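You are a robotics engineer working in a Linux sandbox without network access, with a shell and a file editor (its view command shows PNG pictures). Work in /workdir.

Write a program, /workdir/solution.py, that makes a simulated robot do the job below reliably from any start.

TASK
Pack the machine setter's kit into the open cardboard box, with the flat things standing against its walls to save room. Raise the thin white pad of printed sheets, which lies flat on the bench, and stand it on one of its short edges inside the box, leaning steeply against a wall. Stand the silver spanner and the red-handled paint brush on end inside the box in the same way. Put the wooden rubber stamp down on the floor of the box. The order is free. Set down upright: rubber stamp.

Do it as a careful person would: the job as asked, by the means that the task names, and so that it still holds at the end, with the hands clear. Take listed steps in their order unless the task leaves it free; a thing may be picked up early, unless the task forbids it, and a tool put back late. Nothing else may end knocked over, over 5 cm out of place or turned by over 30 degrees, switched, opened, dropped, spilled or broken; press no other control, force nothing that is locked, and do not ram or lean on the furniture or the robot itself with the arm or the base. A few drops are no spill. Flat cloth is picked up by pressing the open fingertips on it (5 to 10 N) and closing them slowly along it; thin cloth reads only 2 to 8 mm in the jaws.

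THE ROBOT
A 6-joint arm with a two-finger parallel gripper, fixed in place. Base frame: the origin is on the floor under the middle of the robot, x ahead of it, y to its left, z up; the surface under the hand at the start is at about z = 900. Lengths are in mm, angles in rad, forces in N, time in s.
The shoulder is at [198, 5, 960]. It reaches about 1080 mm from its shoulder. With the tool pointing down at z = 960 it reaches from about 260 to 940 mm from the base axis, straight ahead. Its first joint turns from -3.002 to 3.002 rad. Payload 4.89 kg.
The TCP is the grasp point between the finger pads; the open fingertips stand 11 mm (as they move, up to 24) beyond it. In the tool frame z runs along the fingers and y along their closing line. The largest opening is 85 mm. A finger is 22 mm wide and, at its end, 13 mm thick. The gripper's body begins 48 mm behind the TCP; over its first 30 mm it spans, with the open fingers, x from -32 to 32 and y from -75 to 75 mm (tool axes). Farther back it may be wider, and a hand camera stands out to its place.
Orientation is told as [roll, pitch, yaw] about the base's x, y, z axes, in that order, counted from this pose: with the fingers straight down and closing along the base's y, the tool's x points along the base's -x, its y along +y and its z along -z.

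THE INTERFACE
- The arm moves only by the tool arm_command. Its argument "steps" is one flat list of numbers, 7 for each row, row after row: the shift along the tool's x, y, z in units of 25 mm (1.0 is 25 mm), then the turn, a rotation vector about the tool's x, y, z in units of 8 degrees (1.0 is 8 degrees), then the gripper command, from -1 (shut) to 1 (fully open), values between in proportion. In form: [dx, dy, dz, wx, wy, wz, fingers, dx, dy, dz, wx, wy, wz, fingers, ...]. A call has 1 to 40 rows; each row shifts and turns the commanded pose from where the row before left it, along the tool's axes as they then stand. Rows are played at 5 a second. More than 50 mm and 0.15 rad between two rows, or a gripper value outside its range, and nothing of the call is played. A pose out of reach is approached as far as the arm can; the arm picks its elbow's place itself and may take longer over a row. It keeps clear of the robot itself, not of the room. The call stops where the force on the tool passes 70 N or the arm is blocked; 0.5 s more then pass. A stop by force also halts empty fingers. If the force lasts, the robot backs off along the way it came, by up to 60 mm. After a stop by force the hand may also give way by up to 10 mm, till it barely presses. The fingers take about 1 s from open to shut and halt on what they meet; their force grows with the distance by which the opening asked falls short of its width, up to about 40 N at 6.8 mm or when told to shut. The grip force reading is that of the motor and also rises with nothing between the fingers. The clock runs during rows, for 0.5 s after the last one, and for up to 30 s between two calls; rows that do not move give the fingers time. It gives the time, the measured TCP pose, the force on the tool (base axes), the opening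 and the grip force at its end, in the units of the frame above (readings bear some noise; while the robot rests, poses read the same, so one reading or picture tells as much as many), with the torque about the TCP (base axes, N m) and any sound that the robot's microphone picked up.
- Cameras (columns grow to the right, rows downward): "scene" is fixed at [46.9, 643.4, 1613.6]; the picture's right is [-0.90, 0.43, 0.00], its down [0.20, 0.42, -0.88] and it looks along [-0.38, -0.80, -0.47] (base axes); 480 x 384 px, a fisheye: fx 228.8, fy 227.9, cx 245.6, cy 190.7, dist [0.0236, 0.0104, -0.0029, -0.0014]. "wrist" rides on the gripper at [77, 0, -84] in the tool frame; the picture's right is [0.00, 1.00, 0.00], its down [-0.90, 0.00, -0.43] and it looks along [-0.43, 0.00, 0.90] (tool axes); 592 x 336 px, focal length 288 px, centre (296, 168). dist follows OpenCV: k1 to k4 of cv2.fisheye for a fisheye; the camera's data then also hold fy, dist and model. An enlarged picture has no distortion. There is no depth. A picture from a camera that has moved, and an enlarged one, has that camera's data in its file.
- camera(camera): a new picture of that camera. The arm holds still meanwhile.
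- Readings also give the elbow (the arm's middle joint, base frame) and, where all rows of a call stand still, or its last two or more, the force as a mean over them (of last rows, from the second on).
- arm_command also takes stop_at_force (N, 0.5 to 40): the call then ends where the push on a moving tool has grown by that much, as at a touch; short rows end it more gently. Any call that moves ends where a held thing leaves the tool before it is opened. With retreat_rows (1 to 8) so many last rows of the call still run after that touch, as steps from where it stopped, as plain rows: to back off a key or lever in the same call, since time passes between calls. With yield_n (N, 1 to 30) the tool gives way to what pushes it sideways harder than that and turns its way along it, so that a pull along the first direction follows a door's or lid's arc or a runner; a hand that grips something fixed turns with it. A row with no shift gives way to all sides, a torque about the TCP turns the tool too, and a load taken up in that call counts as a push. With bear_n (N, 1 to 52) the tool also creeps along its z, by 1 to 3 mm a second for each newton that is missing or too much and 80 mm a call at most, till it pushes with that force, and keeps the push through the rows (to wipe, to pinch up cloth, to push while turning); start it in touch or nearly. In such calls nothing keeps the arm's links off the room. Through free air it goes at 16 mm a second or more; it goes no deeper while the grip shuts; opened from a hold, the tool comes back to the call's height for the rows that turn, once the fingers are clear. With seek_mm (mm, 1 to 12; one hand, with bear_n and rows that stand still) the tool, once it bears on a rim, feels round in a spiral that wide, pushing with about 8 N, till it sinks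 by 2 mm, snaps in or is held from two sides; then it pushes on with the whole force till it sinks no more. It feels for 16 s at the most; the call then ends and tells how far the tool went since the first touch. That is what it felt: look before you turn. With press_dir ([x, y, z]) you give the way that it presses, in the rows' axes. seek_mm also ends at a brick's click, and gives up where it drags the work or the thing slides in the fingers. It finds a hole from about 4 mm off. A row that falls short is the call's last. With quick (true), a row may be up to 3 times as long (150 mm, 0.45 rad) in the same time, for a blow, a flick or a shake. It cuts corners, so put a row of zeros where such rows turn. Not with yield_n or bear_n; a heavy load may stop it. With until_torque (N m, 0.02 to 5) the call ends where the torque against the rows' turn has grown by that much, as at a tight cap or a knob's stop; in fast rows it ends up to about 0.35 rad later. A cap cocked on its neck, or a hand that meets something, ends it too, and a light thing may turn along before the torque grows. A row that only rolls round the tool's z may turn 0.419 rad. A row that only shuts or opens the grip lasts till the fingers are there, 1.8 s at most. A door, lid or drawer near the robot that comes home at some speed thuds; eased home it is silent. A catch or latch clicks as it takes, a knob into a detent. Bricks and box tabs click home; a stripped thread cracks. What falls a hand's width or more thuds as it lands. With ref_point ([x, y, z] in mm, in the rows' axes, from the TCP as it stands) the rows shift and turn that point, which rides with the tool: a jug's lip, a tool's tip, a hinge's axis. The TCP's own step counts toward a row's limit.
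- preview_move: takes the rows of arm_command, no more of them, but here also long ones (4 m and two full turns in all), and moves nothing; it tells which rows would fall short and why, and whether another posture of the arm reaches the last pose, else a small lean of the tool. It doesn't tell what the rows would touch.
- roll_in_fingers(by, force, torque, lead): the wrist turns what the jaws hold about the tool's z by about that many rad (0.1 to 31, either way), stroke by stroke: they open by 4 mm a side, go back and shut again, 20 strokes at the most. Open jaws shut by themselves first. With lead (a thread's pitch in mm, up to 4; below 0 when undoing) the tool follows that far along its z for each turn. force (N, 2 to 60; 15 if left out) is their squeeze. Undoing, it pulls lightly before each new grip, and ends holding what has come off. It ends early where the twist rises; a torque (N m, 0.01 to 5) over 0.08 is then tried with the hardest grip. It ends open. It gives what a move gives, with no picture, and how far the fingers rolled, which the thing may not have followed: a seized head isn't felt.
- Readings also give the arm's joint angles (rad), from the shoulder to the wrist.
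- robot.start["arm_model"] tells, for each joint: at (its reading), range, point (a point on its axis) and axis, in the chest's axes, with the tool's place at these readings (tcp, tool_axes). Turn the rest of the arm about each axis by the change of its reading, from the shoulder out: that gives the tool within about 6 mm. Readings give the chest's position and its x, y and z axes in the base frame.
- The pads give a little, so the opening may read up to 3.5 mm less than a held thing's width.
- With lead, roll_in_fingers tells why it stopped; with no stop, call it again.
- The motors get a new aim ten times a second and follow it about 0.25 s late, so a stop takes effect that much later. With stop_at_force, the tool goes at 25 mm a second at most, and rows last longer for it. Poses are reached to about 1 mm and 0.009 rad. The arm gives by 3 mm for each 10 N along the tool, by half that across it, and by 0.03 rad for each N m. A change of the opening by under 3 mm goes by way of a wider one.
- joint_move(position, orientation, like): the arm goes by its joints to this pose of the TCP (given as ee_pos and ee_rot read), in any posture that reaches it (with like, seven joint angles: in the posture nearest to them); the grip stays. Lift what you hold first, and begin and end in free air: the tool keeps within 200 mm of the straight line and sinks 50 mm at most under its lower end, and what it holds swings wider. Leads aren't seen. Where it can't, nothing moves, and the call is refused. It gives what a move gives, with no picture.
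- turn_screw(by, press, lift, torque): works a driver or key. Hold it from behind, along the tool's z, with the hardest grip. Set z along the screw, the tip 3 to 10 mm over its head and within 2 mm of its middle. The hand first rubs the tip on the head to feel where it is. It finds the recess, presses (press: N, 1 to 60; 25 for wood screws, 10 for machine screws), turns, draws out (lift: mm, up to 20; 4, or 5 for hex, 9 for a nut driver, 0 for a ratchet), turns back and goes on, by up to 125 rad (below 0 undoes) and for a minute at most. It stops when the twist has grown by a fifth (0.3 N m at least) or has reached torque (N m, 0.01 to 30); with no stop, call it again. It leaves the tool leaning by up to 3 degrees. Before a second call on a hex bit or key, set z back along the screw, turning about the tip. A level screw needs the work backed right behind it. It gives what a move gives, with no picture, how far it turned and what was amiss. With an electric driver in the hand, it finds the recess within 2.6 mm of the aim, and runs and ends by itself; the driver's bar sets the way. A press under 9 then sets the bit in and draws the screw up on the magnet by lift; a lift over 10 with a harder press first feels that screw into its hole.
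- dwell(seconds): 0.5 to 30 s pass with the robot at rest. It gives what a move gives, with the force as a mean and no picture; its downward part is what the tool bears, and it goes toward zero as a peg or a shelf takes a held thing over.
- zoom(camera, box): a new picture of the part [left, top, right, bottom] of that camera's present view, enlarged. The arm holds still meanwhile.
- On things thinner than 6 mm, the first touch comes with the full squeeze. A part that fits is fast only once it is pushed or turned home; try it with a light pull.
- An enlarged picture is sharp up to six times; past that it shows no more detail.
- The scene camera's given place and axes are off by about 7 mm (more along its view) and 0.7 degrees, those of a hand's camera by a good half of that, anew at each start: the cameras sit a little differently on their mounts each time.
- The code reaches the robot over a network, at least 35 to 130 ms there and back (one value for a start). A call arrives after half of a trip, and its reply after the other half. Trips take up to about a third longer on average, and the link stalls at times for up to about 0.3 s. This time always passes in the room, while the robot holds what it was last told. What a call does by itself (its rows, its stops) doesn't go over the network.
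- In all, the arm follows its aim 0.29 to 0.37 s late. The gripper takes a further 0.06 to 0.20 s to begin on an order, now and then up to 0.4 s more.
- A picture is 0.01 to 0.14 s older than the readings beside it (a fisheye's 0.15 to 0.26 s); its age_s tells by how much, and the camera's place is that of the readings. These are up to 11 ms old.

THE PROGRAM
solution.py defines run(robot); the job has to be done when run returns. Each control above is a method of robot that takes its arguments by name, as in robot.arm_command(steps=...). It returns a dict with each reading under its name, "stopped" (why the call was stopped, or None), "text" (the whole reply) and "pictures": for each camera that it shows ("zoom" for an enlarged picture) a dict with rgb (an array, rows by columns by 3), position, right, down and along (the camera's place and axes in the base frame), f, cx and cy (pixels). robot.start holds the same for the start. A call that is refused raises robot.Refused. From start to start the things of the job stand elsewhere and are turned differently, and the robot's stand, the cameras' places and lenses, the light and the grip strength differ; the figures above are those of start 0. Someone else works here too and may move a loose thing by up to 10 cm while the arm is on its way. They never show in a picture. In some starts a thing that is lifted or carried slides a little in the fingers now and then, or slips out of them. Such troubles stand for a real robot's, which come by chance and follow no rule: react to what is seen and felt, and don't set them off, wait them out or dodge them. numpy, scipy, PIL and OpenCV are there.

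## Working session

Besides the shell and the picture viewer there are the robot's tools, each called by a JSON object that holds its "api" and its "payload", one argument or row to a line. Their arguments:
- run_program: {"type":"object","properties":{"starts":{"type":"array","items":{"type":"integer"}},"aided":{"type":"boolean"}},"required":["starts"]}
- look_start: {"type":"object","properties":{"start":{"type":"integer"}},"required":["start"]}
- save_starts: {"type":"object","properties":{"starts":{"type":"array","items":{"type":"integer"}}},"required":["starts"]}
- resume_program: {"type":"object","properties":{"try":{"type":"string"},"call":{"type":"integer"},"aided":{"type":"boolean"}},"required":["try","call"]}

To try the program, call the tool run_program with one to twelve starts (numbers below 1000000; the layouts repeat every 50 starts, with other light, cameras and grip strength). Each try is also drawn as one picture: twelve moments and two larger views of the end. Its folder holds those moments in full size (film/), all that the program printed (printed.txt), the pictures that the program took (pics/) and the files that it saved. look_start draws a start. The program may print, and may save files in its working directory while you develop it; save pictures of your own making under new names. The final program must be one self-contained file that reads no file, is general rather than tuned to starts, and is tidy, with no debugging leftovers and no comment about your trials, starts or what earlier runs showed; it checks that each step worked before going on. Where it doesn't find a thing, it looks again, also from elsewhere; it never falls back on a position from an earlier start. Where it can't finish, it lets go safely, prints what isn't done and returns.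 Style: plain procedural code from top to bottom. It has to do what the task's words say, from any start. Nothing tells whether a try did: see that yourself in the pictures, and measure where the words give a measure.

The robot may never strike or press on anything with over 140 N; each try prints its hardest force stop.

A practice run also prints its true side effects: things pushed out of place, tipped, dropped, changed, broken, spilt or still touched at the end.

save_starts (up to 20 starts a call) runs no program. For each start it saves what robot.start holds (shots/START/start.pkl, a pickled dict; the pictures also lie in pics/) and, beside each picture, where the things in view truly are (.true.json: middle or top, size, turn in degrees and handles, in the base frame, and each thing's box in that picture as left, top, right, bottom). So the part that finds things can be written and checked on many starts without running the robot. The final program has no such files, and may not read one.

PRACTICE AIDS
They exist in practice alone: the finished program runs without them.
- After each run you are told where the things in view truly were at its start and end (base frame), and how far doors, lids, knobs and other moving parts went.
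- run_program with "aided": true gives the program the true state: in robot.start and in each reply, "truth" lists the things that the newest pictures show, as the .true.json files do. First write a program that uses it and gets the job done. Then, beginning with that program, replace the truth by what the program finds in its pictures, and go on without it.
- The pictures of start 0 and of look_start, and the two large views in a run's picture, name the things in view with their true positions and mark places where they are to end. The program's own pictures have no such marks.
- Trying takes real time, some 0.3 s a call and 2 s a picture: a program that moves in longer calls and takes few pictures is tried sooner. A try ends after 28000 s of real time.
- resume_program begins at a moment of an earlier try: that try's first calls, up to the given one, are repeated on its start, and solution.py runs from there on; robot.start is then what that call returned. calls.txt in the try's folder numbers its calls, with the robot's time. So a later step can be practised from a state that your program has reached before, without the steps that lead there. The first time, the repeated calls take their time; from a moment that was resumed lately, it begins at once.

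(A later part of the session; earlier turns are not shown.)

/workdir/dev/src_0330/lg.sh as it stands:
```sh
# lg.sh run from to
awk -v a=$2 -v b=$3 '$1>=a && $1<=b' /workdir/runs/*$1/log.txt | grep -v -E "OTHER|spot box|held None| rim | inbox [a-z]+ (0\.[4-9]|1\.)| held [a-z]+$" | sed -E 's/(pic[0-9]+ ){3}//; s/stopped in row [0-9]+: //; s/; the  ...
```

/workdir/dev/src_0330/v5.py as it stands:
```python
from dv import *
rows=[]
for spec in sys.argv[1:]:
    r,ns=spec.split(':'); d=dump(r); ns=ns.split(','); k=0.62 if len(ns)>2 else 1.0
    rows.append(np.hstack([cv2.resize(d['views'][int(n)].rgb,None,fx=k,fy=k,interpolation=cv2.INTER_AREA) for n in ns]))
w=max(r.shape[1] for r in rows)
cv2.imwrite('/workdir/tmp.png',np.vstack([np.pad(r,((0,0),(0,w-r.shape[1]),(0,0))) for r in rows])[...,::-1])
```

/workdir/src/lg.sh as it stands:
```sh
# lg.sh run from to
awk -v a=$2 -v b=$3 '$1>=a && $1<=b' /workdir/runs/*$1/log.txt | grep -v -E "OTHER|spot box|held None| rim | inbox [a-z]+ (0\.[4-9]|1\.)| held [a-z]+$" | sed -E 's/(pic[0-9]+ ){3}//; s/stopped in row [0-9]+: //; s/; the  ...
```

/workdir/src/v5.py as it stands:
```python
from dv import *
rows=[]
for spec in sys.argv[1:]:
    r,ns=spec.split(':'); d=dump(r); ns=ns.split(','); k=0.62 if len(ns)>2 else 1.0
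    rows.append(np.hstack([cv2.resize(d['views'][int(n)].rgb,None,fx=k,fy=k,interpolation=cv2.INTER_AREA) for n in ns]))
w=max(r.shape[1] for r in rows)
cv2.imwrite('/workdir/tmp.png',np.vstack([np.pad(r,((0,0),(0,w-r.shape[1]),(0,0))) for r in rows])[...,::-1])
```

```bash
cd /workdir/src; cat d_2plan.py
```

```text
# ---------------------------------------------------------------- planning

def slanted(toward, tilt, camera_up=True):
    """Tool axes that lean `tilt` from straight down toward a level direction, with the fingers level."""
    side = np.cross(EZ, toward)
    return tool_axes(toward * np.sin(tilt) - EZ * np.cos(tilt), -side if camera_up else side)


def side_grasp(name, at, end, tilt, camera_up):
    """The tool's pose in the frame of the spanner or the brush, its fingertips astride it on the bench."""
    corner = [-11 if camera_up else 11, 0, tip_z(2 * half_width(name, at) + 25)]
    return tool_at(np.array([at, 0, -SIZE[name][2] / 2]), corner, slanted(end * EX, tilt * DEG, camera_up))


def holding_places(name, T):
    """Where fingers from above can hold a thing in the box: (cost, point, closing direction), in its frame."""
    if name == "spanner":
        return [(abs(x) / 6, x * EX, EY) for x in (0, -25, 25, -45, 45)]
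    if name == "brush":
        return [(cost, x * EX, EY) for cost, x in ((0, 28), (6, -38), (10, -70))]
    if T[2, 2] > 0.9:
        return [(0, KNOB_Z * EZ, heading(angle)) for angle in np.arange(4) * np.pi / 4]
    places = [(0, KNOB_Z * EZ, unit(np.cross(T[2, :3], EZ))), (3, -28 * EZ, EX)]
    places += [(3, x * EX - 28 * EZ, across) for x, across in product((-22, 22), (EY, EZ)) if x * T[2, 0] > -5]
    return [place for place in places if abs(T[2, :3] @ place[2]) < 0.45]


def steep_grasps(name, T):
    """Ways to take a thing from above, between the walls of the box: (cost, kind, tool pose in its frame)."""
    for (cost, point, across), side in product(holding_places(name, T), (1, -1)):
        rolls = (0, 12, -12, 22, -22) if point[2] == KNOB_Z else (0,)
        across = side * across if name == "stamp" else unit(np.cross(T[2, :3], side * EX))
        down = unit(across * (across @ T[2, :3]) - T[2, :3])
        for pitch, roll in product((0, 12, -12, 24, -24, 34, -34), rolls):
            grasp = pose(point, tool_axes(down, across) @ turn(EX, roll * DEG) @ turn(EY, pitch * DEG))
            gap = open_for(name, grasp, True)
            grasp = grasp @ pose((9 - tip_z(gap)) * EZ)
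            short = max(FLOOR_Z + 1.5 * (name == "stamp") - lowest_tip(T @ grasp, gap), 0)
            yield cost + abs(pitch) / 8 + abs(roll) / 2 + short / 2 * (name == "stamp"), None, shifted(grasp, short * T[2, :3])


def grasps(name, for_box):
    """Ways to grip a thing, to put it into the box or just to shift it: (cost, kind, tool pose in its frame)."""
    if name == "stamp":
        tilts = (0, 18, 30) if for_box else (0, 20, 32, 42, 52, 62, 75, 90, 105)
        for tilt, azimuth, beyond in product(tilts, np.arange(24) * np.pi / 12, (-1, 14)):
            askew = abs(np.sin(azimuth))
            grasp = tool_at(KNOB_Z * EZ, [0, 0, beyond], slanted(heading(azimuth), tilt * DEG))
            yield tilt / 6 + 3 * askew + (beyond + 1) / 5, (tilt, round(askew)), grasp
    elif for_box:
        for (end, at, cost), more in product(HOLDS[name], (0, -7, 6)):
            yield cost + abs(more) / 2, (end, more), side_grasp(name, at, end, SLANT[name] + more, True)
    else:
        for (rank, at), end, tilt in product(enumerate(BALANCE[name]), (1, -1), (0, 15, 30)):
            yield 5 * rank + tilt / 5, None, side_grasp(name, at - end * 11 * (tilt == 0), end, tilt, True)


def grip_width(name, grasp):
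    """How wide a thing is between the fingers of a tool that has this pose in its frame."""
    if name != "stamp":
        return 2 * half_width(name, placed(grasp, [[0, 0, 10]])[0, 0])
    return 2 * KNOB_RADIUS if grasp[2, 3] > -12 else np.array([62, 32, 21])[np.abs(grasp[:3, 1]).argmax()]


def open_for(name, grasp, tight=False):
    return grip_width(name, grasp) + (18 if tight else 30 if name == "stamp" else 25)


def ground_under(T):
    return FLOOR_Z if in_box(T) else BENCH_Z


def approach(T, grasp):
    """The tool's way down to a grasp; in the box the last of it runs along the fingers."""
    tool = T @ grasp
    near = tool @ pose(-22 * EZ)
    return [shifted(near, 205 * EZ), near, tool] if in_box(T) else [shifted(tool, HOVER * EZ), tool]


def clear_of_walls(tool, gap, margin):
    balls = np.vstack([finger_balls(gap), hand_balls(gap)])
    return np.min(from_box(placed(tool, balls[:, :3])) - balls[:, 3]) > margin


def clear_of_thing(name, grasp, gap):
    """Whether the open hand keeps off the thing that it is to grip."""
    balls, hand = thing_balls(name), np.vstack([finger_balls(gap), hand_balls(gap)])
    distances = np.linalg.norm(placed(grasp, hand[:, :3])[:, None] - balls[:, :3], axis=-1)
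    return np.min(distances - hand[:, 3:] - balls[:, 3]) > 0


def lowest_tip(tool, gap):
    """The height of the lowest corner of the fingertips."""
    return placed(tool, block((-11, 11), (-gap / 2, gap / 2), [tip_z(gap)]))[:, 2].min()


def detour(goal):
    """A cost for not staying where the tool already is."""
    return min(apart(goal, job.aim) / 20, 8)


def wall_spots():
    """Places at the foot of the box's walls: (outward direction, point, whether the wall is a long one, offset)."""
    for wall in range(4):
        out = heading(yaw_of(job.box) + wall * np.pi / 2)
        middle = job.box[:3, 3] + out * BOX_HALF[wall % 2] + (FLOOR_Z - BENCH_Z) * EZ
        for offset in (0, 15, -15, 30, -30, 42, -42) if wall % 2 else (0, 12, -12):
            yield out, middle + offset * np.cross(EZ, out), wall % 2 == 1, offset


def leaning(name, foot, out, lean, end=1, face=1):
    """The pose of a thing that stands on its `end` with its lower edge at `foot`, leaning outward."""
    up, inward = EZ * np.cos(lean) + out * np.sin(lean), EZ * np.sin(lean) - out * np.cos(lean)
    axes = np.column_stack([-end * up, np.cross(face * inward, -end * up), face * inward])
    return pose(foot + up * SIZE[name][0] / 2 + inward * SIZE[name][2] / 2, axes)


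def plan_stand(grip, least):
    """Where to set the stamp down: tool poses from over the box to the floor."""
    plans = []
    for x, y, yaw in product((0, 20, -20, 40, -40), (0, 15, -15), np.arange(24) * np.pi / 12):
        T = job.box @ flat_pose(x, y, FLOOR_Z - BENCH_Z + SIZE["stamp"][2] / 2, yaw)
        low = T @ np.linalg.inv(grip)
        way = [shifted(low, 225 * EZ), low]
        cost = abs(x) / 8 + abs(y) / 3 + 6 * abs(np.sin(yaw)) + detour(way[0])
        plans.append((cost, [(way, 55, "stamp", grip, True)], SimpleNamespace(way=way, rest=T)))
    return best_plan(plans, least)


def plan_lean(name, grip, least):
    """Where to lean the spanner or the brush: tool poses from over the box to the wall, and away again."""
    end = np.sign(grip[:3, 0] @ grip[:3, 3])
    reach = min(SIZE[name][0] * np.sin(LEAN), (RIM_Z - FLOOR_Z) * np.tan(LEAN))
    gap = grip_width(name, np.linalg.inv(grip)) + 14
    plans = []
    for (out, point, long_wall, offset), stand_off in product(wall_spots(), (2.5, 8, 14)):
        low = leaning(name, point - out * (reach + stand_off), out, LEAN, end) @ np.linalg.inv(grip)
        rest = leaning(name, point - out * (reach + stand_off), out, LEAN + stand_off / 170, end)
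        clear = -out * (14 if SIZE[name][0] < RIM_Z - FLOOR_Z else 5)
        way = [shifted(low, 225 * EZ + clear), shifted(low, 20 * EZ + clear), shifted(low, 9 * EZ), low]
        back = shifted(low, -28 * low[:3, 2])
        away = [low, back, shifted(back, 130 * EZ)]
        cost = abs(offset) / 10 + (0 if long_wall else 4) + stand_off + crowding(name, point) + detour(way[0])
        plans.append((cost, [(way, gap, name, grip, True), (away, gap, name, None, True)],
                      SimpleNamespace(way=way, away=away, gap=gap, rest=rest, out=out)))
    return best_plan(plans, least)


def crowding(name, point):
    """A cost for standing near what already leans in the box, or where the pad is to lean."""
    places = [job.things[other] for other in job.packed - {"stamp"}]
    if name != "pad" and "pad" not in job.packed and job.pad_place is not None:
        places.append(job.box @ job.pad_place)
    return sum(max(0, 110 - np.linalg.norm(T[:2, 3] - point[:2])) / 3 for T in places)


def tip_over(foot, out, side):
    """Tool poses in which the inner finger tips the pad from leaning inward to past upright, and withdraws."""
    poses = []
    for share in np.linspace(0, 1, 8):
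        lean, tilt = PAD_TILT - share * (PAD_TILT + 5 * DEG), PAD_TILT + share * 5 * DEG
        tip = foot - 3 * out + (EZ * np.cos(lean) - out * np.sin(lean)) * (122 + 13 * share)
        axes = tool_axes(out * np.sin(tilt) - EZ * np.cos(tilt), side * out)
        poses.append(tool_at(tip, [0, -side * PAD_GAP / 2, tip_z(PAD_GAP)], axes))
    return poses + [shifted(poses[-1], 25 * EZ), shifted(poses[-1], 130 * EZ)]


def plan_pad(grip, least):
    """Where to lean the pad; for the last stretch it is tilted away from the wall, which leaves room for the hand."""
    plans = []
    for (out, point, long_wall, offset), side in product(wall_spots(), (1, -1)):
        foot = point - PAD_FOOT * out
        axes = tool_axes(out * np.sin(PAD_TILT) - EZ * np.cos(PAD_TILT), side * out)
        low = tool_at(foot + EZ, placed(grip, [[SIZE["pad"][0] / 2, 0, 0]])[0], axes)
        high = pose(foot, turn(np.cross(EZ, out), PAD_TILT + 8 * DEG)) @ shifted(low, -foot)
        way = [shifted(high, 225 * EZ), shifted(high, 95 * EZ), shifted(low, 20 * EZ), low]
        rest = leaning("pad", foot + 3 * out, out, np.arcsin((PAD_FOOT - 3) / SIZE["pad"][0]))
        cost = abs(offset) / 10 + (6 if long_wall else 0) + crowding("pad", point) + detour(way[0])
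        legs = [(way, PAD_GAP, "pad", grip, True), (tip_over(foot, out, side), PAD_GAP, "pad", None, True)]
        plans.append((cost, legs, SimpleNamespace(way=way, rest=rest, out=out, side=side)))
    return best_plan(plans, least)


def plan_place(name, grip, least):
    if name == "stamp":
        return plan_stand(grip, least)
    return plan_pad(grip, least) if name == "pad" else plan_lean(name, grip, least)


def fits_box(name, kind, grip, least):
    """Whether the box has a place for a thing that is held in this kind of grip."""
    key = (name, kind, np.clip(least, 4, 7))
    if key not in job.fits:
        job.fits[key] = plan_place(name, grip, key[2]) is not None
    return job.fits[key]


def box_has_room(name):
    if name == "pad":
        return fits_box(name, None, pad_grip(1), 4)
    return any(fits_box(name, kind, np.linalg.inv(grasp), 4) for _, kind, grasp in grasps(name, True))


def bad_luck(tool):
    """A cost for trying again what has not worked."""
    return sum(20 for failed in job.failed if apart(failed, tool) < 20)


def best_grasp(name, T, choices, least):
    """Of these (cost, kind, tool pose in the thing's frame) the best (kind, pose) for a thing at T, or None."""
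    plans, boxed = [], in_box(T)
    margin = min(least, 4) if boxed and not stands_well(name, T) else -1
    for cost, kind, grasp in choices:
        gap, tool = open_for(name, grasp, boxed), T @ grasp
        if name == "stamp" and (lowest_tip(tool, gap) < ground_under(T) + 1 or boxed and not clear_of_thing(name, grasp, gap)):
            continue
        if clear_of_walls(tool, gap, margin):
            legs = [(approach(T, grasp), gap, name, None, True)]
            plans.append((cost + bad_luck(tool), legs, (kind, grasp)))
    return best_plan(plans, least)


def plan_grasp(name, T, least, dearest=np.inf, for_box=True):
    """The best tool pose, in the thing's frame, that can take it at T and, with for_box, also put it there."""
    choices = steep_grasps(name, T) if in_box(T) and not for_box else grasps(name, for_box)
    choices = [choice for choice in choices if choice[0] <= dearest]
    while (best := best_grasp(name, T, choices, least)) is not None:
        if not for_box or fits_box(name, best[0], np.linalg.inv(best[1]), least):
            return best[1]
        choices = [choice for choice in choices if choice[1] != best[0]]
    return None


def plan_set_down(name, grip, choosy=True):
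    """Where on the bench to put a held thing, if choosy so that it can be taken well from there.

    A stamp that lay in the box is put down as it lay, and stood up with the next grip.
    """
    gap, T = min(open_for(name, np.linalg.inv(grip)), OPEN), job.things[name]
    lying = name == "stamp" and in_box(T) and T[2, 2] < 0.5
    for _, goal in open_places(name):
        if lying:
            goal = pose([*goal[:2, 3], T[2, 3] - FLOOR_Z + BENCH_Z], goal[:3, :3] @ T[:3, :3])
        low = goal @ np.linalg.inv(grip)
        way = [shifted(low, 1.5 * HOVER * EZ), low]
        if free_place(name, goal) and room_along(way, gap, name, grip, True) > 9:
            choices = (choice for choice in grasps(name, not lying) if choice[0] <= (15 if lying else 5))
            choices = (choice for choice in choices if job.fits.get((name, choice[1], 7), True))
            if not choosy or best_grasp(name, goal, choices, 12) is not None:
                return SimpleNamespace(way=way, gap=gap, rest=goal)
    return None


def presses(name, gap):
    """Ways to put both fingertips on a flat thing: (cost, tool pose in the thing's frame)."""
    top = 1.0 if name == "spanner" else SIZE[name][2] / 2
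    spots = [(0, 0)] if gap else product((0, -30, 30, -55, 55), (0, -30, 30))
    azimuths = np.arange(0, 360, 90 if gap else 45) * DEG
    for spot, azimuth, tilt, camera_up in product(spots, azimuths, (0, 15, 28, 42), (True, False)):
        x, y = (np.add(spot, np.outer((-1, 1), heading(azimuth + np.pi / 2)[:2]) * (gap / 2 + 4))).T
        if (tilt or camera_up) and np.all(np.abs(y) < half_width(name, x)):
            edge = 0 if tilt == 0 else -11 if camera_up else 11
            press = tool_at(np.array([*spot, top]), [edge, 0, tip_z(gap)], slanted(heading(azimuth), tilt * DEG, camera_up))
            yield tilt / 4 + np.hypot(*spot) / 8 + (0 if camera_up else 8), press


def free_presses(name, gap, least):
    """The cheapest presses for which the hand has room where the thing lies."""
    T = job.things[name]
    free = ((cost, press) for cost, press in sorted(presses(name, gap), key=lambda entry: entry[0])
            if room_along([T @ press, shifted(T @ press, HOVER * EZ)], gap, name, None, True) >= least)
    return list(islice(free, 12))


def pinch_way(T, side, dip, aside):
    """Tool poses that bring the jaws, pointing `dip` below level, round the pad's free end and raise it into line."""
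    along = unit(T[:3, 0] * [1, 1, 0])
    z, up = along * np.cos(dip) - EZ * np.sin(dip), along * np.sin(dip) + EZ * np.cos(dip)
    axes, length = tool_axes(z, side * up), SIZE["pad"][0]
    far_end = T[:3, 3] + T[:3, 0] * length / 2 - 3 * EZ + aside * axes[:, 0]
    poses, first = [], np.arcsin(-T[2, 0])
    for share, slope in zip(np.linspace(0, 1, 6), np.linspace(first, max(first, dip - 5.5 * DEG), 6)):
        near_end = far_end - length * (along * np.cos(slope) - EZ * np.sin(slope))
        poses.append(tool_at(near_end, [0, side * (5 * (1 - share) - PINCH_GAP / 2), tip_z(PINCH_GAP) - 28], axes))
    back = shifted(poses[0], -45 * z)
    return [shifted(back, (150 if in_box(T) else 90) * EZ), back] + poses


def pad_grip(side, aside=0):
    return pose([-aside, 0, 73.5], np.column_stack([EZ, side * EX, side * EY]))


def plan_pinch(T, least):
    """The tool's way to pinch the pad's end, over the bench's edge or propped up in the box; or None."""
    boxed, plans = in_box(T), []
    if T[:3, 0] @ (-EZ if boxed else job.bench[:3, 0]) < 0:
        T = T @ pose([0, 0, 0], turn(EZ, np.pi))
    if boxed:
        dips = [dip for dip in np.arange(50, 91, 5) * DEG if -0.1 < dip + np.arcsin(T[2, 0]) < 0.82]
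        choices = [(dip * 8 + abs(aside) / 10, dip, aside, 0, 170) for dip, aside in product(dips, (0, 20, -20, 36, -36))]
    else:
        choices = [(0, PINCH, 0, 90, 45), (5, PINCH, 0, 40, 45)]
    for side, (cost, dip, aside, inward, high) in product((1, -1), choices):
        way, grip = pinch_way(T, side, dip, aside), pad_grip(side, aside)
        lift = [shifted(way[-1], up * EZ + on * T[:3, 0]) for up, on in ((0, 0), (25, min(inward, 15)), (high, inward))]
        if not boxed or all(clear_of_walls(tool, PINCH_GAP, 2) for tool in way):
            legs = [(way, PINCH_GAP, "pad", None, True), (lift, 6, "pad", None if boxed else grip, True)]
            plans.append((cost + bad_luck(way[2]), legs, SimpleNamespace(way=way, lift=lift, grip=grip)))
    return best_plan(plans, least)


def open_places(name, on_edge=False):
    """Poses for a thing along the front of the bench or over its edge, nearest first, with their cost."""
    T, z = job.things[name], SIZE[name][2] / 2
    alongs = np.arange(job.bench_ends[0] + 120, job.bench_ends[1] - 120, 35)
    if on_edge:
        goals = [(abs(yaw) / 4, flat_pose(26 * np.cos(yaw * DEG), along, z, (yaw + flip) * DEG))
                 for along, yaw, flip in product(alongs, (0, 15, -15, 25, -25), (0, 180))]
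    else:
        goals = [(cost, flat_pose(depth, along, z, yaw)) for (depth, cost), along, yaw
                 in product(((100, 3), (150, 0), (200, 0)), alongs[::2], np.arange(12) * np.pi / 6)]
    goals = [(cost, job.bench @ goal) for cost, goal in goals]
    goals = [(cost + np.linalg.norm(goal[:3, 3] - T[:3, 3]) / 30 + 3 * abs(wrap(yaw_of(goal) - yaw_of(T))), goal)
             for cost, goal in goals if np.any(np.abs(within(job.box, goal[:3, 3])[:2]) > BOX_HALF + 90)]
    return sorted(goals, key=lambda entry: entry[0])


def bench_room(name, poses):
    """For each of these poses of a thing, its distance from the box, the clutter and the rest of the kit."""
    balls = thing_balls(name)
    points = placed(poses, balls[:, :3])
    return (np.minimum(from_box(points), from_others(points, name)) - balls[:, 3]).min(-1)


def free_place(name, T):
    return bench_room(name, T[None])[0] > 25


def slides_freely(name, stations):
    room = bench_room(name, line(stations))
    return np.all(room >= np.minimum(room[0] - 1.5 + np.arange(len(room)), 12))


def best_slide(name, gap, pressing, ways, least):
    """Of these presses and these ways for a thing, the pair that leaves the hand most room; or None.

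    The fingertips press a little behind the thing's middle line, so that they don't slip off it.
    """
    plans = []
    for (cost, press), way in product(pressing, ways):
        press = shifted(press, np.clip(-within(way[0], way[-1][:3, 3])[1] / 8, -3.5, 3.5) * EY)
        stations = list(line(way) @ press) + [shifted(way[-1] @ press, 130 * EZ)]
        plans.append((cost + 2 * len(way), [(stations, gap, name, None, True)], SimpleNamespace(gap=gap, press=press, way=way)))
    return best_plan(plans, least)


def handy(name, T, least):
    """Whether a flat thing could be taken at T, even if it gets there a little off."""
    if name != "pad":
        return plan_grasp(name, T, least + 8, 5) is not None
    return all(plan_pinch(shifted(T, aside * least * job.bench[:3, 1]), least + 8) for aside in (0, 1.5, -1.5))


def plan_slide(name, least):
    """How to slide a thing, under two spread fingertips, to where it can be taken; or None."""
    T, pressing = job.things[name], free_presses(name, PRESS_GAP, least)
    for _, goal in open_places(name, name == "pad")[:260] if pressing else []:
        ways = [[T, goal]] + [[T, pose(T[:3, 3] + share * (goal[:3, 3] - T[:3, 3]), axes), goal]
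                              for share, axes in ((0.6, T[:3, :3]), (0.0, goal[:3, :3]))]
        ways = [way for way in ways if slides_freely(name, way)]
        if ways and handy(name, goal, least):
            plan = best_slide(name, PRESS_GAP, pressing, ways, least)
            if plan is not None:
                return plan
    return None


def plan_nudge(name, least):
    """How to draw a thing out of a tight corner under the shut fingers; or None."""
    T, pressing = job.things[name], free_presses(name, SHUT, least)
    goals = np.array([shifted(T, far * heading(angle)) for far, angle in product((30, 60, 100, 150), np.arange(16) * np.pi / 8)])
    goals = np.concatenate([[T], goals[on_bench(goals[:, :3, 3], 60)]])
    depth = within(job.bench, goals[:, :3, 3])[:, 0]
    worth = np.minimum(bench_room(name, goals), 70) - np.abs(depth - 120) / 4
    for k in np.argsort(-worth) if pressing else []:
        if worth[k] > worth[0] + 5 and slides_freely(name, [T, goals[k]]):
            plan = best_slide(name, SHUT, pressing, [[T, goals[k]]], least)
            if plan is not None:
                return plan
    return None


def fingertip_on(point, axes):
    """The pose with these axes in which the lowest part of the shut fingertips is at a point."""
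    return tool_at(point, np.array([-11, -6, 0]) * np.sign(np.round(axes[2], 2)) + tip_z(SHUT) * EZ, axes)


def plan_draw(name, least):
    """How to draw a thing that lies by a wall toward the middle of the box, under the shut fingers; or None."""
    T, balls = job.things[name], thing_balls(name)
    balls = moved_balls(T, np.delete(balls, (8, 9), 0) if name == "stamp" else balls[np.abs(balls[:, 1]) < 10][::2] * [1, 0, 1, 1])
    covered = (np.linalg.norm(balls[:, None, :2] - balls[:, :2], axis=-1) < 14) & (balls[:, 2] > balls[:, None, 2] + 8)
    balls = balls[~covered.any(1) & (balls[:, 2] < FLOOR_Z + 60)]
    inward = (job.box[:3, 3] - T[:3, 3]) * [1, 1, 0]
    angles = yaw_of(job.box) + np.arange(8) * np.pi / 4
    plans = []
    for ball, tilt, azimuth, spin in product(balls, (0, 10, 18, 28), angles, angles):
        tipping, upright = np.cross(heading(azimuth), EZ), tool_axes(-EZ, heading(spin))
        start = fingertip_on(ball[:3] + ball[3] * EZ, turn(tipping, tilt * DEG) @ upright)
        if (tilt or azimuth == angles[0]) and clear_of_walls(start, SHUT, least):
            cost = tilt / 5 + np.linalg.norm(ball[:2] - T[:2, 3]) / 6 + 5 * (ball[3] == KNOB_RADIUS) + bad_luck(start)
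            for share, left in product((0.9, 0.7, 0.45), (1, 0.3)):
                end = fingertip_on(ball[:3] + ball[3] * EZ + share * inward, turn(tipping, left * tilt * DEG) @ upright)
                if clear_of_walls(end, SHUT, least):
                    legs = [([shifted(start, 225 * EZ), start, end, shifted(end, 225 * EZ)], SHUT, name, None, True)]
                    plans.append((cost + 20 * (1 - share) + 2 * (1 - left), legs, [start, end]))
                    break
    return best_plan(sorted(plans, key=lambda plan: plan[0])[:250], least, 14)


def plan_prop(name, least):
    """How to push the foot of a thing that leans too flat toward its wall, with the shut fingers; or None."""
    T, length = job.things[name], SIZE[name][0]
    up = T[:3, 0] * np.sign(T[2, 0])
    if up[2] < np.sin(40 * DEG) or in_box(shifted(T, up * length / 2), -25):
        return None
    out, foot = unit(up * [1, 1, 0]), (T[:3, 3] - up * length / 2) * [1, 1, 0] + (FLOOR_Z + 2) * EZ
    push = min(length * (up @ out - np.sin(LEAN)), 32)
    plans = []
    for tilt, azimuth, spin in product((6, 12, 19, 27), np.arange(8) * np.pi / 4, np.arange(12) * np.pi / 6):
        axes = turn(turn(EZ, azimuth) @ out, tilt * DEG) @ tool_axes(-EZ, turn(EZ, spin) @ out)
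        corners = block((-11, 11), (-13, 13), [tip_z(SHUT)]) @ axes.T
        touch = pose(foot - tip_z(SHUT) * axes[:, 2] * [1, 1, 0] - corners[:, 2].min() * EZ, axes)
        touch = shifted(touch, -out * (np.ptp(corners @ out) / 2 + 3))
        start, end = shifted(touch, -12 * out), shifted(touch, push * out)
        if clear_of_walls(start, SHUT, least) and clear_of_walls(end, SHUT, least):
            legs = [([shifted(start, 225 * EZ), start], SHUT, None, None, True), ([start, end], SHUT, name, None, True)]
            plans.append((tilt / 5 + bad_luck(start), legs, [start, end]))
    return best_plan(plans, least, 14)


def overhangs(T):
    """Whether the pad lies with one end far enough over the edge to be pinched."""
    slant = abs(T[:3, 0] @ job.bench[:3, 0])
    return slant > 0.85 and 8 < within(job.bench, T[:3, 3])[0] / slant < 34


def move_in_box(name):
    """What to do next with a thing that has fallen over in the box: (kind of move, its plan), or None."""
    T = job.things[name]
    for least in (9, 4, 0):
        if name != "stamp" and (plan := plan_prop(name, least - 4)) is not None:
            return "prop", plan
        if name == "pad":
            if T[2, 0] ** 2 > 0.04 > T[2, 1] ** 2 and (plan := plan_pinch(T, least)) is not None:
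                return "pinch", plan
            continue
        if (grasp := plan_grasp(name, T, least)) is not None:
            return "take", grasp
        grasp = plan_grasp(name, T, least, for_box=False)
        if grasp is not None and (bad_luck(T @ grasp) == 0 or least == 0):
            return "shift", grasp
        if not in_box(T, -88) and (plan := plan_draw(name, least)) is not None:
            return "draw", plan
    return None


def move_on_bench(name):
    """What to do next with a thing on the bench: (kind of move, its plan), or None."""
    T = job.things[name]
    for least, dearest in ((10, 8), (4, np.inf), (-3, np.inf)) if box_has_room(name) else ():
        if name == "pad":
            if overhangs(T) and (plan := plan_pinch(T, least)) is not None:
                return "pinch", plan
        elif (grasp := plan_grasp(name, T, least, dearest)) is not None:
            return "take", grasp
        elif (grasp := plan_grasp(name, T, least, for_box=False)) is not None:
            if plan_set_down(name, np.linalg.inv(grasp)) is not None:
                return "shift", grasp
        if name in ("pad", "spanner") and (plan := plan_slide(name, least)) is not None:
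            return "slide", plan
        if name != "stamp" and least < 10 and (plan := plan_nudge(name, least)) is not None:
            return "slide", plan
    return None


def next_move(name):
    job.fits = {}
    if name in SLANT and (plan := plan_pad(pad_grip(1), 4)) is not None:
        job.pad_place = np.linalg.inv(job.box) @ plan.rest
    return move_in_box(name) if in_box(job.things[name]) else move_on_bench(name)


def plan_box_shift(name):
    """How to slide the box a little out of the arm's way to a thing: tool poses on its floor, or None."""
    box, things, plans = job.box, job.things, []
    walls = placed(box, outline("box", 3)[None, :, :] * [1, 1, 0] + np.reshape((10, 50, 100), (3, 1, 1)) * EZ).reshape(-1, 3)
    for by in [BOX_SHIFT * heading(yaw_of(job.bench) + angle) for angle in np.array([0, 45, -45, 90, -90]) * DEG]:
        job.things = {other: T for other, T in things.items() if not in_box(T)}
        if from_others(walls + by, None).min() > 8:
            job.box = shifted(box, by)
            grasp = plan_grasp(name, things[name], 3, for_box=False)
            job.box, job.things = box, things
            for spin in np.arange(4) * np.pi / 2 if grasp is not None else ():
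                press = tool_at(box[:3, 3] + (FLOOR_Z - BENCH_Z) * EZ, tip_z(40) * EZ, tool_axes(-EZ, heading(yaw_of(box) + spin)))
                way = [shifted(press, 225 * EZ), press, shifted(press, by), shifted(press, by + 225 * EZ)]
                plans.append((detour(way[0]), [(way[:2], 40, None, None, True), (way[2:], 40, None, None, True)], way))
    job.things = things
    return best_plan(plans)


def plan_unpack(name):
    """Which packed thing to take out again so that this one gets room, and how: (its name, grasp), or None."""
    things, packed = job.things, job.packed
    movable = [other for other in ORDER if other in packed - {"pad"}]
    for out in [out for count in (1, 2, 3) for out in combinations(movable, count)]:
        job.things = {other: T for other, T in things.items() if other not in out}
        job.packed, job.fits = packed - set(out), {}
        helps = move_in_box(name) is not None if in_box(things[name]) else box_has_room(name)
        job.things, job.packed = things, packed
        for other in out if helps else ():
            best = best_grasp(other, things[other], grasps(other, True), 3)
            if best is not None:
                return other, best[1]
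    return None
```

```bash
cd /workdir/src; cat d_3act.py; sed -n 358,400p a_head.py; sed -n 1,22p d_1know.py
```

```text
# ---------------------------------------------------------------- handling

def touch_down(goal, level):
    """Bring the fingertips down on a surface; tells how far over the expected level they came to rest."""
    if not creep(shifted(goal, 4 * EZ)):
        feel_down(9)
    log("touch", lowest_tip(job.tool, job.width) - level)
    return lowest_tip(job.tool, job.width) - level


def rise(by):
    """Go straight up by as much of this as the arm can."""
    tops = [shifted(job.aim, height * EZ) for height in np.linspace(by, by / 4, 4)]
    for top in [top for top in tops if joints_for(top[None]) is not None][:1] * 2:
        if play(line([job.aim, top], 15)[1:]) is None:
            break
    check_hold()


def hover(name, way_for, gap):
    """Bring the tool to the start of a way that depends on a thing's pose; tells whether that is still there."""
    job.gap = gap
    travel(way_for(job.things[name])[0])
    if in_box(job.things[name]):
        return True
    if not look_again(name):
        return False
    over = way_for(job.things[name])[0]
    (go if apart(over, job.aim) < 40 else travel)(over)
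    return True


def under_fingers(name):
    """Whether a thing lies where the fingertips expect it; a place that was in doubt before has been seen to."""
    last = job.things[name]
    T = spot(name, [snap()], last, (60, 60), 0.08, 0.7)
    if bad_luck(job.tool) or T is not None and np.linalg.norm(T[:3, 3] - last[:3, 3]) < 16 and abs(T[:3, 0] @ last[:3, 0]) > 0.98:
        return True
    job.failed.append(job.tool)
    return False


def slide(name, plan):
    """Slide a flat thing along the bench under the fingertips."""
    if not hover(name, lambda T: approach(T, plan.press), plan.gap):
        return
    start = job.things[name]
    high = touch_down(start @ plan.press, lowest_tip(start @ plan.press, plan.gap))
    if (-7 if name == "spanner" else -3) < high < 14 and under_fingers(name):
        push = dict(bear_n=12, press_dir=list(-job.aim[2, :3]))
        play([job.aim] * 4, **push)
        poses = line([start] + plan.way[1:], 10, 0.05)[1:] @ plan.press
        for part in np.array_split(poses, len(poses) // 40 + 1):
            part[:, 2, 3] = job.aim[2, 3]
            if play(part, **dict(push, press_dir=list(-job.aim[2, :3]))):
                break
        job.things[name] = job.tool @ np.linalg.inv(plan.press)
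    rise(12)
    rise(120)
    look_again(name)


def draw(name, way):
    """Draw a thing along the floor of the box under the fingertips, with a light touch."""
    job.gap = SHUT
    travel(shifted(way[0], 225 * EZ))
    job.failed.append(way[0])
    if -9 < touch_down(way[0], lowest_tip(way[0], SHUT)) < 20:
        end = shifted(way[1], job.aim[:3, 3] - way[0][:3, 3])
        play(line([job.aim, job.aim, end], 3)[1:], bear_n=3, press_dir=list(-job.aim[2, :3]))
    rise(225)
    search(name)


def prop(name, way):
    """Push the foot of a leaning thing toward the wall."""
    job.gap = SHUT
    travel(shifted(way[0], 225 * EZ))
    if not creep(way[0], force=3):
        creep(way[1], force=4, step=3)
        go(way[0], step=10)
    else:
        job.failed.append(way[0])
    rise(225)
    search(name)


def shift_box(way):
    """Slide the box under the fingertips, which press on its floor."""
    job.gap, job.box_shifted = 40, True
    travel(way[0])
    if abs(touch_down(way[1], FLOOR_Z)) < 5:
        play([job.aim] * 4, bear_n=12)
        play(line([job.aim, shifted(job.aim, way[2][:3, 3] - way[1][:3, 3])], 4)[1:], bear_n=12)
    rise(225)
    find_box()


def hold(name, grip):
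    job.held, job.held_width, job.grip, job.first_grip = name, job.width, grip, grip
    job.packed.discard(name)
    log("held", name)


def take(name, grasp):
    """Grip the stamp, the spanner or the brush and lift it; tells whether it is in the hand."""
    gap, width = open_for(name, grasp, in_box(job.things[name])), grip_width(name, grasp)
    if not hover(name, lambda T: approach(T, grasp), gap):
        return False
    T = job.things[name]
    way, ground = approach(T, grasp), ground_under(T)
    if len(way) > 2 and creep(way[1]):
        there = False
    elif name == "stamp" or lowest_tip(way[-1], gap) > ground + 4:
        there = not creep(way[-1]) or apart(job.tool, way[-1]) < 6
    else:
        high = touch_down(way[-1], ground)
        there, T = -3 < high < 8, shifted(T, high * (high > 3) * EZ)
        go(shifted(job.aim, (0.7 - (tip_z(width) - tip_z(gap)) * job.aim[2, 2]) * EZ))
    if there:
        set_gap(SHUT, 8)
        log("shut", job.width, width)
    if not there or abs(job.width - width) > 6:
        log("miss", there, job.tool[2, 3] - way[-1][2, 3], job.reply["ft_force"])
        job.failed.append(way[-1])
        set_gap(gap)
        go(*[tool for tool in way[::-1] if tool[2, 3] > job.aim[2, 3] + 3] or way[:1], step=12)
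        look_again(name)
        return False
    hold(name, np.linalg.inv(job.tool) @ T)
    go(way[1] if len(way) > 2 else shifted(job.aim, 15 * EZ), step=5)
    go(way[0], step=12)
    return True


def pinch(plan):
    """Pinch the pad's overhanging end and lift it; tells whether it is in the hand."""
    if not hover("pad", lambda T: plan.way, PINCH_GAP):
        return False
    blocked = creep(plan.way[1], plan.way[2], force=6)
    if not blocked:
        go(*plan.way[3:], step=6)
        set_gap(SHUT, 4)
        log("shut", job.width, 6)
    if blocked or abs(job.width - SIZE["pad"][2]) > 3:
        job.failed.append(plan.way[2])
        set_gap(PINCH_GAP, 6)
        go(*plan.way[:2][::-1] if blocked else plan.way[::-1], step=10)
        search("pad")
        return False
    hold("pad", plan.grip)
    job.pinch = plan
    go(*plan.lift[1:], step=10)
    return True


def set_down(name):
    """Put the held thing back on the bench; if it has pivoted in the fingers, the bench turns it back."""
    if name == "pad":
        travel(job.pinch.lift[-1])
        go(*job.pinch.lift[::-1], step=10)
        let_go(job.things[name], PINCH_GAP)
        go(*job.pinch.way[::-1], step=8)
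        return
    plan = plan_set_down(name, job.first_grip) or plan_set_down(name, job.first_grip, False)
    if plan is None:
        raise Setback(f"the bench has no room for the {name}")
    travel(plan.way[0])
    if not creep(shifted(plan.way[1], 8 * EZ), force=3 if name == "stamp" else 8):
        feel_down(25, 2.0 if name == "stamp" else 4.0)
    if name != "stamp":
        go(shifted(job.aim, 0.7 * EZ))
    let_go(plan.rest, plan.gap, 6)
    rise(HOVER)


def let_go(rest, gap, pace=3.0):
    job.things[job.held], job.held = rest, None
    set_gap(gap, pace)


def check_grip(view, doubt=1):
    """See how the spanner or the brush now sits in the fingers; tells whether it has moved there."""
    likeness, grip = grip_seen(view, doubt)
    log("grip", likeness, job.dbg, apart(grip, job.grip), view)
    moved = likeness > SURE["held"] and apart(grip, job.grip) > 7 * doubt
    if moved:
        job.grip = grip
    return moved


def line_up(name):
    """Carry the held thing to the mouth of the box; returns the plan and pictures that show the rim."""
    for first in (True, False):
        plan = plan_place(name, job.grip, 10) or plan_place(name, job.grip, 3)
        if plan is None:
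            raise Setback(f"the box has no room for the {name}")
        travel(plan.way[0])
        views = [snap()]
        log("over", views[0])
        if name not in SLANT:
            return plan, views
        if not (first and check_grip(views[0])):
            creep(shifted(plan.way[0], -100 * EZ), force=3)
            return plan, views + [snap()]


def lower(name, plan, view):
    """Lower the held thing to the floor of the box; tells whether it stands there as planned."""
    low = plan.way[-1]
    if name in SLANT and check_grip(view, 2):
        return False
    touched = creep(*plan.way[1:-1], shifted(low, 8 * EZ), force=3) or feel_down(22, 2.0)
    high = job.tool[2, 3] - low[2, 3]
    log("floor", touched, high)
    if not touched or high > 30:
        return False
    if name in SLANT:
        job.grip = job.grip @ pose(-high * (job.tool @ job.grip)[2, 0] * EX)
        check_grip(snap(), 2)
        length = (job.tool @ job.grip)[:3, 0]
        return abs(np.sign(length[2]) * length @ plan.out - np.sin(LEAN)) < 0.13
    return True


def put_in(name):
    """Carry the held thing into the box and leave it there."""
    if name in SLANT:
        check_grip(snap())
    for _ in range(4):
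        plan, views = line_up(name)
        in_place = box_in_place(views)
        if in_place and lower(name, plan, views[-1]):
            break
        go(*[T for T in plan.way[::-1] if T[2, 3] > job.aim[2, 3]], step=12)
        if not in_place:
            find_box()
    else:
        raise Setback(f"the {name} did not come to stand on the floor of the box")
    job.packed.add(name)
    if name == "stamp":
        let_go(plan.rest, 55)
        go(plan.way[0])
    elif name == "pad":
        foot = job.tool[:3, 3] + job.tool[:3, 2] * (FLOOR_Z + 1 - job.tool[2, 3]) / job.tool[2, 2]
        foot[2] = FLOOR_Z
        let_go(plan.rest, PAD_GAP)
        poses = tip_over(foot, plan.out, plan.side)
        go(*poses[1:-1], step=5)
        go(poses[-1])
    else:
        let_go(plan.rest, plan.gap)
        go(shifted(job.aim, plan.away[1][:3, 3] - plan.away[0][:3, 3]), step=10)
        go(plan.away[2])
    check_box()


def advance(name):
    """Make one move toward getting a thing into the box."""
    if name in job.lost:
        return search(name)
    kind, plan = next_move(name) or (None, None)
    log("move", name, kind)
    if kind in ("slide", "draw", "prop"):
        {"slide": slide, "draw": draw, "prop": prop}[kind](name, plan)
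    elif kind is not None:
        if pinch(plan) if kind == "pinch" else take(name, plan):
            (set_down if kind == "shift" else put_in)(name)
    elif (in_box(job.things[name]) or not box_has_room(name)) and (unpack := plan_unpack(name)) is not None:
        log("move", unpack[0], "unpack")
        if take(*unpack):
            set_down(unpack[0])
    elif name != "pad" and not in_box(job.things[name]) and not job.box_shifted and (way := plan_box_shift(name)) is not None:
        log("move", "box", "shift")
        shift_box(way)
    else:
        job.lost.add(name)
        raise Setback(f"the hand has no room to take the {name}")


def free_hand():
    """After a setback: raise the hand and set down what it still holds, if need be right below."""
    for _ in range(3):
        try:
            rise(60 if job.held else 100)
            return set_down(job.held) if job.held else None
        except Setback as setback:
            log("setback", "free", str(setback))
    if job.held:
        name, middle = job.held, (job.tool @ job.grip)[:3, 3]
        if play(line([job.aim, shifted(job.aim, (BENCH_Z - middle[2]) * EZ)], 5)[1:], stop_at_force=3):
            let_go(job.tool @ job.grip, job.width + 14)
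            job.lost.add(name)
            rise(150)


def pack_all():
    """Work on the things in their order; first on those that lie in the box, last on those that gave trouble."""
    moves, setbacks, troubles = dict.fromkeys(ORDER, 0), dict.fromkeys(ORDER, 0), {}
    while not job.held:
        todo = [name for name in ORDER if name not in job.packed and moves[name] < MOST_MOVES and setbacks[name] < 4]
        strays = sorted(set(todo) & boxed_things(), key=lambda name: (setbacks[name], moves[name] // 4, -job.things[name][2, 3]))
        if not todo:
            break
        name = strays[0] if strays else min(todo, key=setbacks.get)
        moves[name] += 1
        try:
            advance(name)
        except Setback as setback:
            log("setback", name, str(setback))
            troubles[name] = setback
            setbacks[name] += not isinstance(setback, Slip)
            free_hand()
    return troubles


def run(robot):
    job.__dict__.update(robot=robot, camera_fix=np.eye(4), calibrated=False, cast=0, gap=OPEN, held=None, things={},
                        packed=set(), lost=set(), failed=[], fits={}, pad_place=None, box_shifted=False, dice=np.random.default_rng(1))
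    note(robot.start)
    job.aim = job.tool
    try:
        survey()
        job.lost = set(SIZE) - set(job.things)
        find_box()
        troubles = pack_all()
    except (Setback, robot.Refused) as setback:
        troubles = dict.fromkeys(ORDER, setback)
    for name in ORDER:
        if name not in job.packed:
            print(f"Not done: the {name} is not packed ({troubles.get(name, 'no move got it there')}).")
    log("END", job.packed)
        reply = job.robot.arm_command(steps=[float(value) for value in steps], **options)
        note(reply)
        stopped = reply["stopped"] or ("out of reach" if "out of reach" in reply["text"] else None)
        if stopped or "bear_n" in options or np.linalg.norm(job.aim[:3, 3] - job.tool[:3, 3]) > 12:
            job.aim = job.tool
        if stopped:
            return stopped
    return None


def check_hold():
    """If the fingers have lost what they held, note over which place that was."""
    if job.held and job.width < 0.4 * job.held_width:
        name, job.held = job.held, None
        job.things[name] = flat_pose(*(job.tool @ job.grip)[:2, 3], BENCH_Z + SIZE[name][2] / 2, 0)
        job.lost.add(name)
        raise Slip(f"the {name} slipped out of the fingers")


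def play_through(poses, **options):
    stopped = play(poses, **options)
    check_hold()
    if stopped:
        raise Setback(f"the arm was stopped: {stopped}")


def go(*stations, step=25.0, **options):
    """Move straight through the stations, by `step` mm a row."""
    play_through(line([job.aim, *stations], step, min(0.12, step / 200))[1:], **options)


def set_gap(gap, pace=17.0):
    """Open or shut the fingers by `pace` mm a row."""
    gaps = np.linspace(job.width, gap, int(abs(gap - job.width) / pace) + 2)[1:].tolist() + [gap] * 3
    play([job.aim] * len(gaps), gaps)


def creep(*stations, force=4.0, step=5.0):
    """Move slowly through the stations till something is touched; tells whether that happened."""
    stopped = play(line([job.aim, *stations], step)[1:], stop_at_force=force)
    check_hold()
    return stopped is not None



# ---------------------------------------------------------------- keeping track of the bench

def on_bench(points, margin=0.0):
    depth, along = np.moveaxis(within(job.bench, points)[..., :2], -1, 0)
    return (depth > margin) & (along > job.bench_ends[0] + margin) & (along < job.bench_ends[1] - margin)


def map_clutter():
    """Keep of the surveyed points those that belong to neither the box nor the kit, as columns on the bench."""
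    keep = from_box(job.points) > 6
    for name, T in job.things.items():
        balls = moved_balls(T, thing_balls(name))
        gaps, nearest = cKDTree(balls[:, :2]).query(job.points[:, :2])
        keep &= gaps - balls[nearest, 3] > 11
    job.points = job.points[keep]
    cells = np.unique(np.round(job.points / [4, 4, 8]), axis=0) * [4, 4, 8]
    columns = np.vstack([cells - drop * EZ for drop in range(0, 190, 8)])
    job.clutter = cKDTree(np.unique(columns[columns[:, 2] > BENCH_Z], axis=0))
```

```bash
cd /workdir/src; cat v12.py; python v12.py 039_start166:46,47,48,49,50,51; cp ../tmp.png ../tmp1.png; sh lg.sh 039_start171 60 145 | cut -c1-200; python v5.py 039_start171:16,17,18
```

```text
# v12.py run:n,n ... : box crops, brightened
from dv import *
import lib as L
tiles=[]
for spec in sys.argv[1:]:
    r,ns=spec.split(':'); d=dump(r)
    for n in ns.split(','):
        v=d['views'][int(n)]; c=L.pixels(v,v.box[:3,3]+60*L.EZ)
        im=cv2.getRectSubPix(v.rgb,(240,200),tuple(map(float,c)))
        im=cv2.resize(im,None,fx=1.6,fy=1.6,interpolation=cv2.INTER_CUBIC)
        im=np.uint8(255*(im/255)**0.7); cv2.putText(im,f'{r[:3]}_{r[-3:]}:{n}',(3,14),0,0.5,(255,255,0),1)
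        tiles.append(im)
while len(tiles)%4: tiles.append(0*tiles[0])
cv2.imwrite('/workdir/tmp.png',np.vstack([np.hstack(tiles[i:i+4]) for i in range(0,len(tiles),4)])[...,::-1])
 66 move stamp take call30
 76 spot stamp 0.90 [107.0 -853.0 939.0 y52.0] err [-3.6 -0.4] 1.0 tilt 0 pic15
 84 shut 31.10 32.00
 108 call38 STOP the held thing left the tool [] rows 40 p [47.2, -827.3, 1106.1] w 0.0 held stamp since 24.0
 108 call38 SLIP stamp [-3.3 -0.2 21.7] -> [179.9 -50.4 164. ] w 0.0 tilt 89 since 24.0 z 1106.1
 108 setback stamp the stamp slipped out of the fingers call38
 118 MOVED stamp [ 105. -856. 939.] -129.00 -> [ 207. -839. 916.] 133.00 tilt 89 pic16
 118 spot stamp 0.78 [195.1 -855.2 939.0 y132.0] err [-3.8 19.7] -1.0 tilt 89 pic16
 118 move stamp shift call41
 137 spot stamp 0.80 [201.2 -836.0 916.5 y130.5] err [6.2 2.2] -2.5 tilt 89 pic17
 142 spot stamp 0.77 [203.6 -839.5 916.5 y131.5] err [1.9 2.9] -1.5 tilt 89 pic18
 142 move stamp None call46
 142 setback stamp the hand has no room to take the stamp call46
 145 move brush take call47
```

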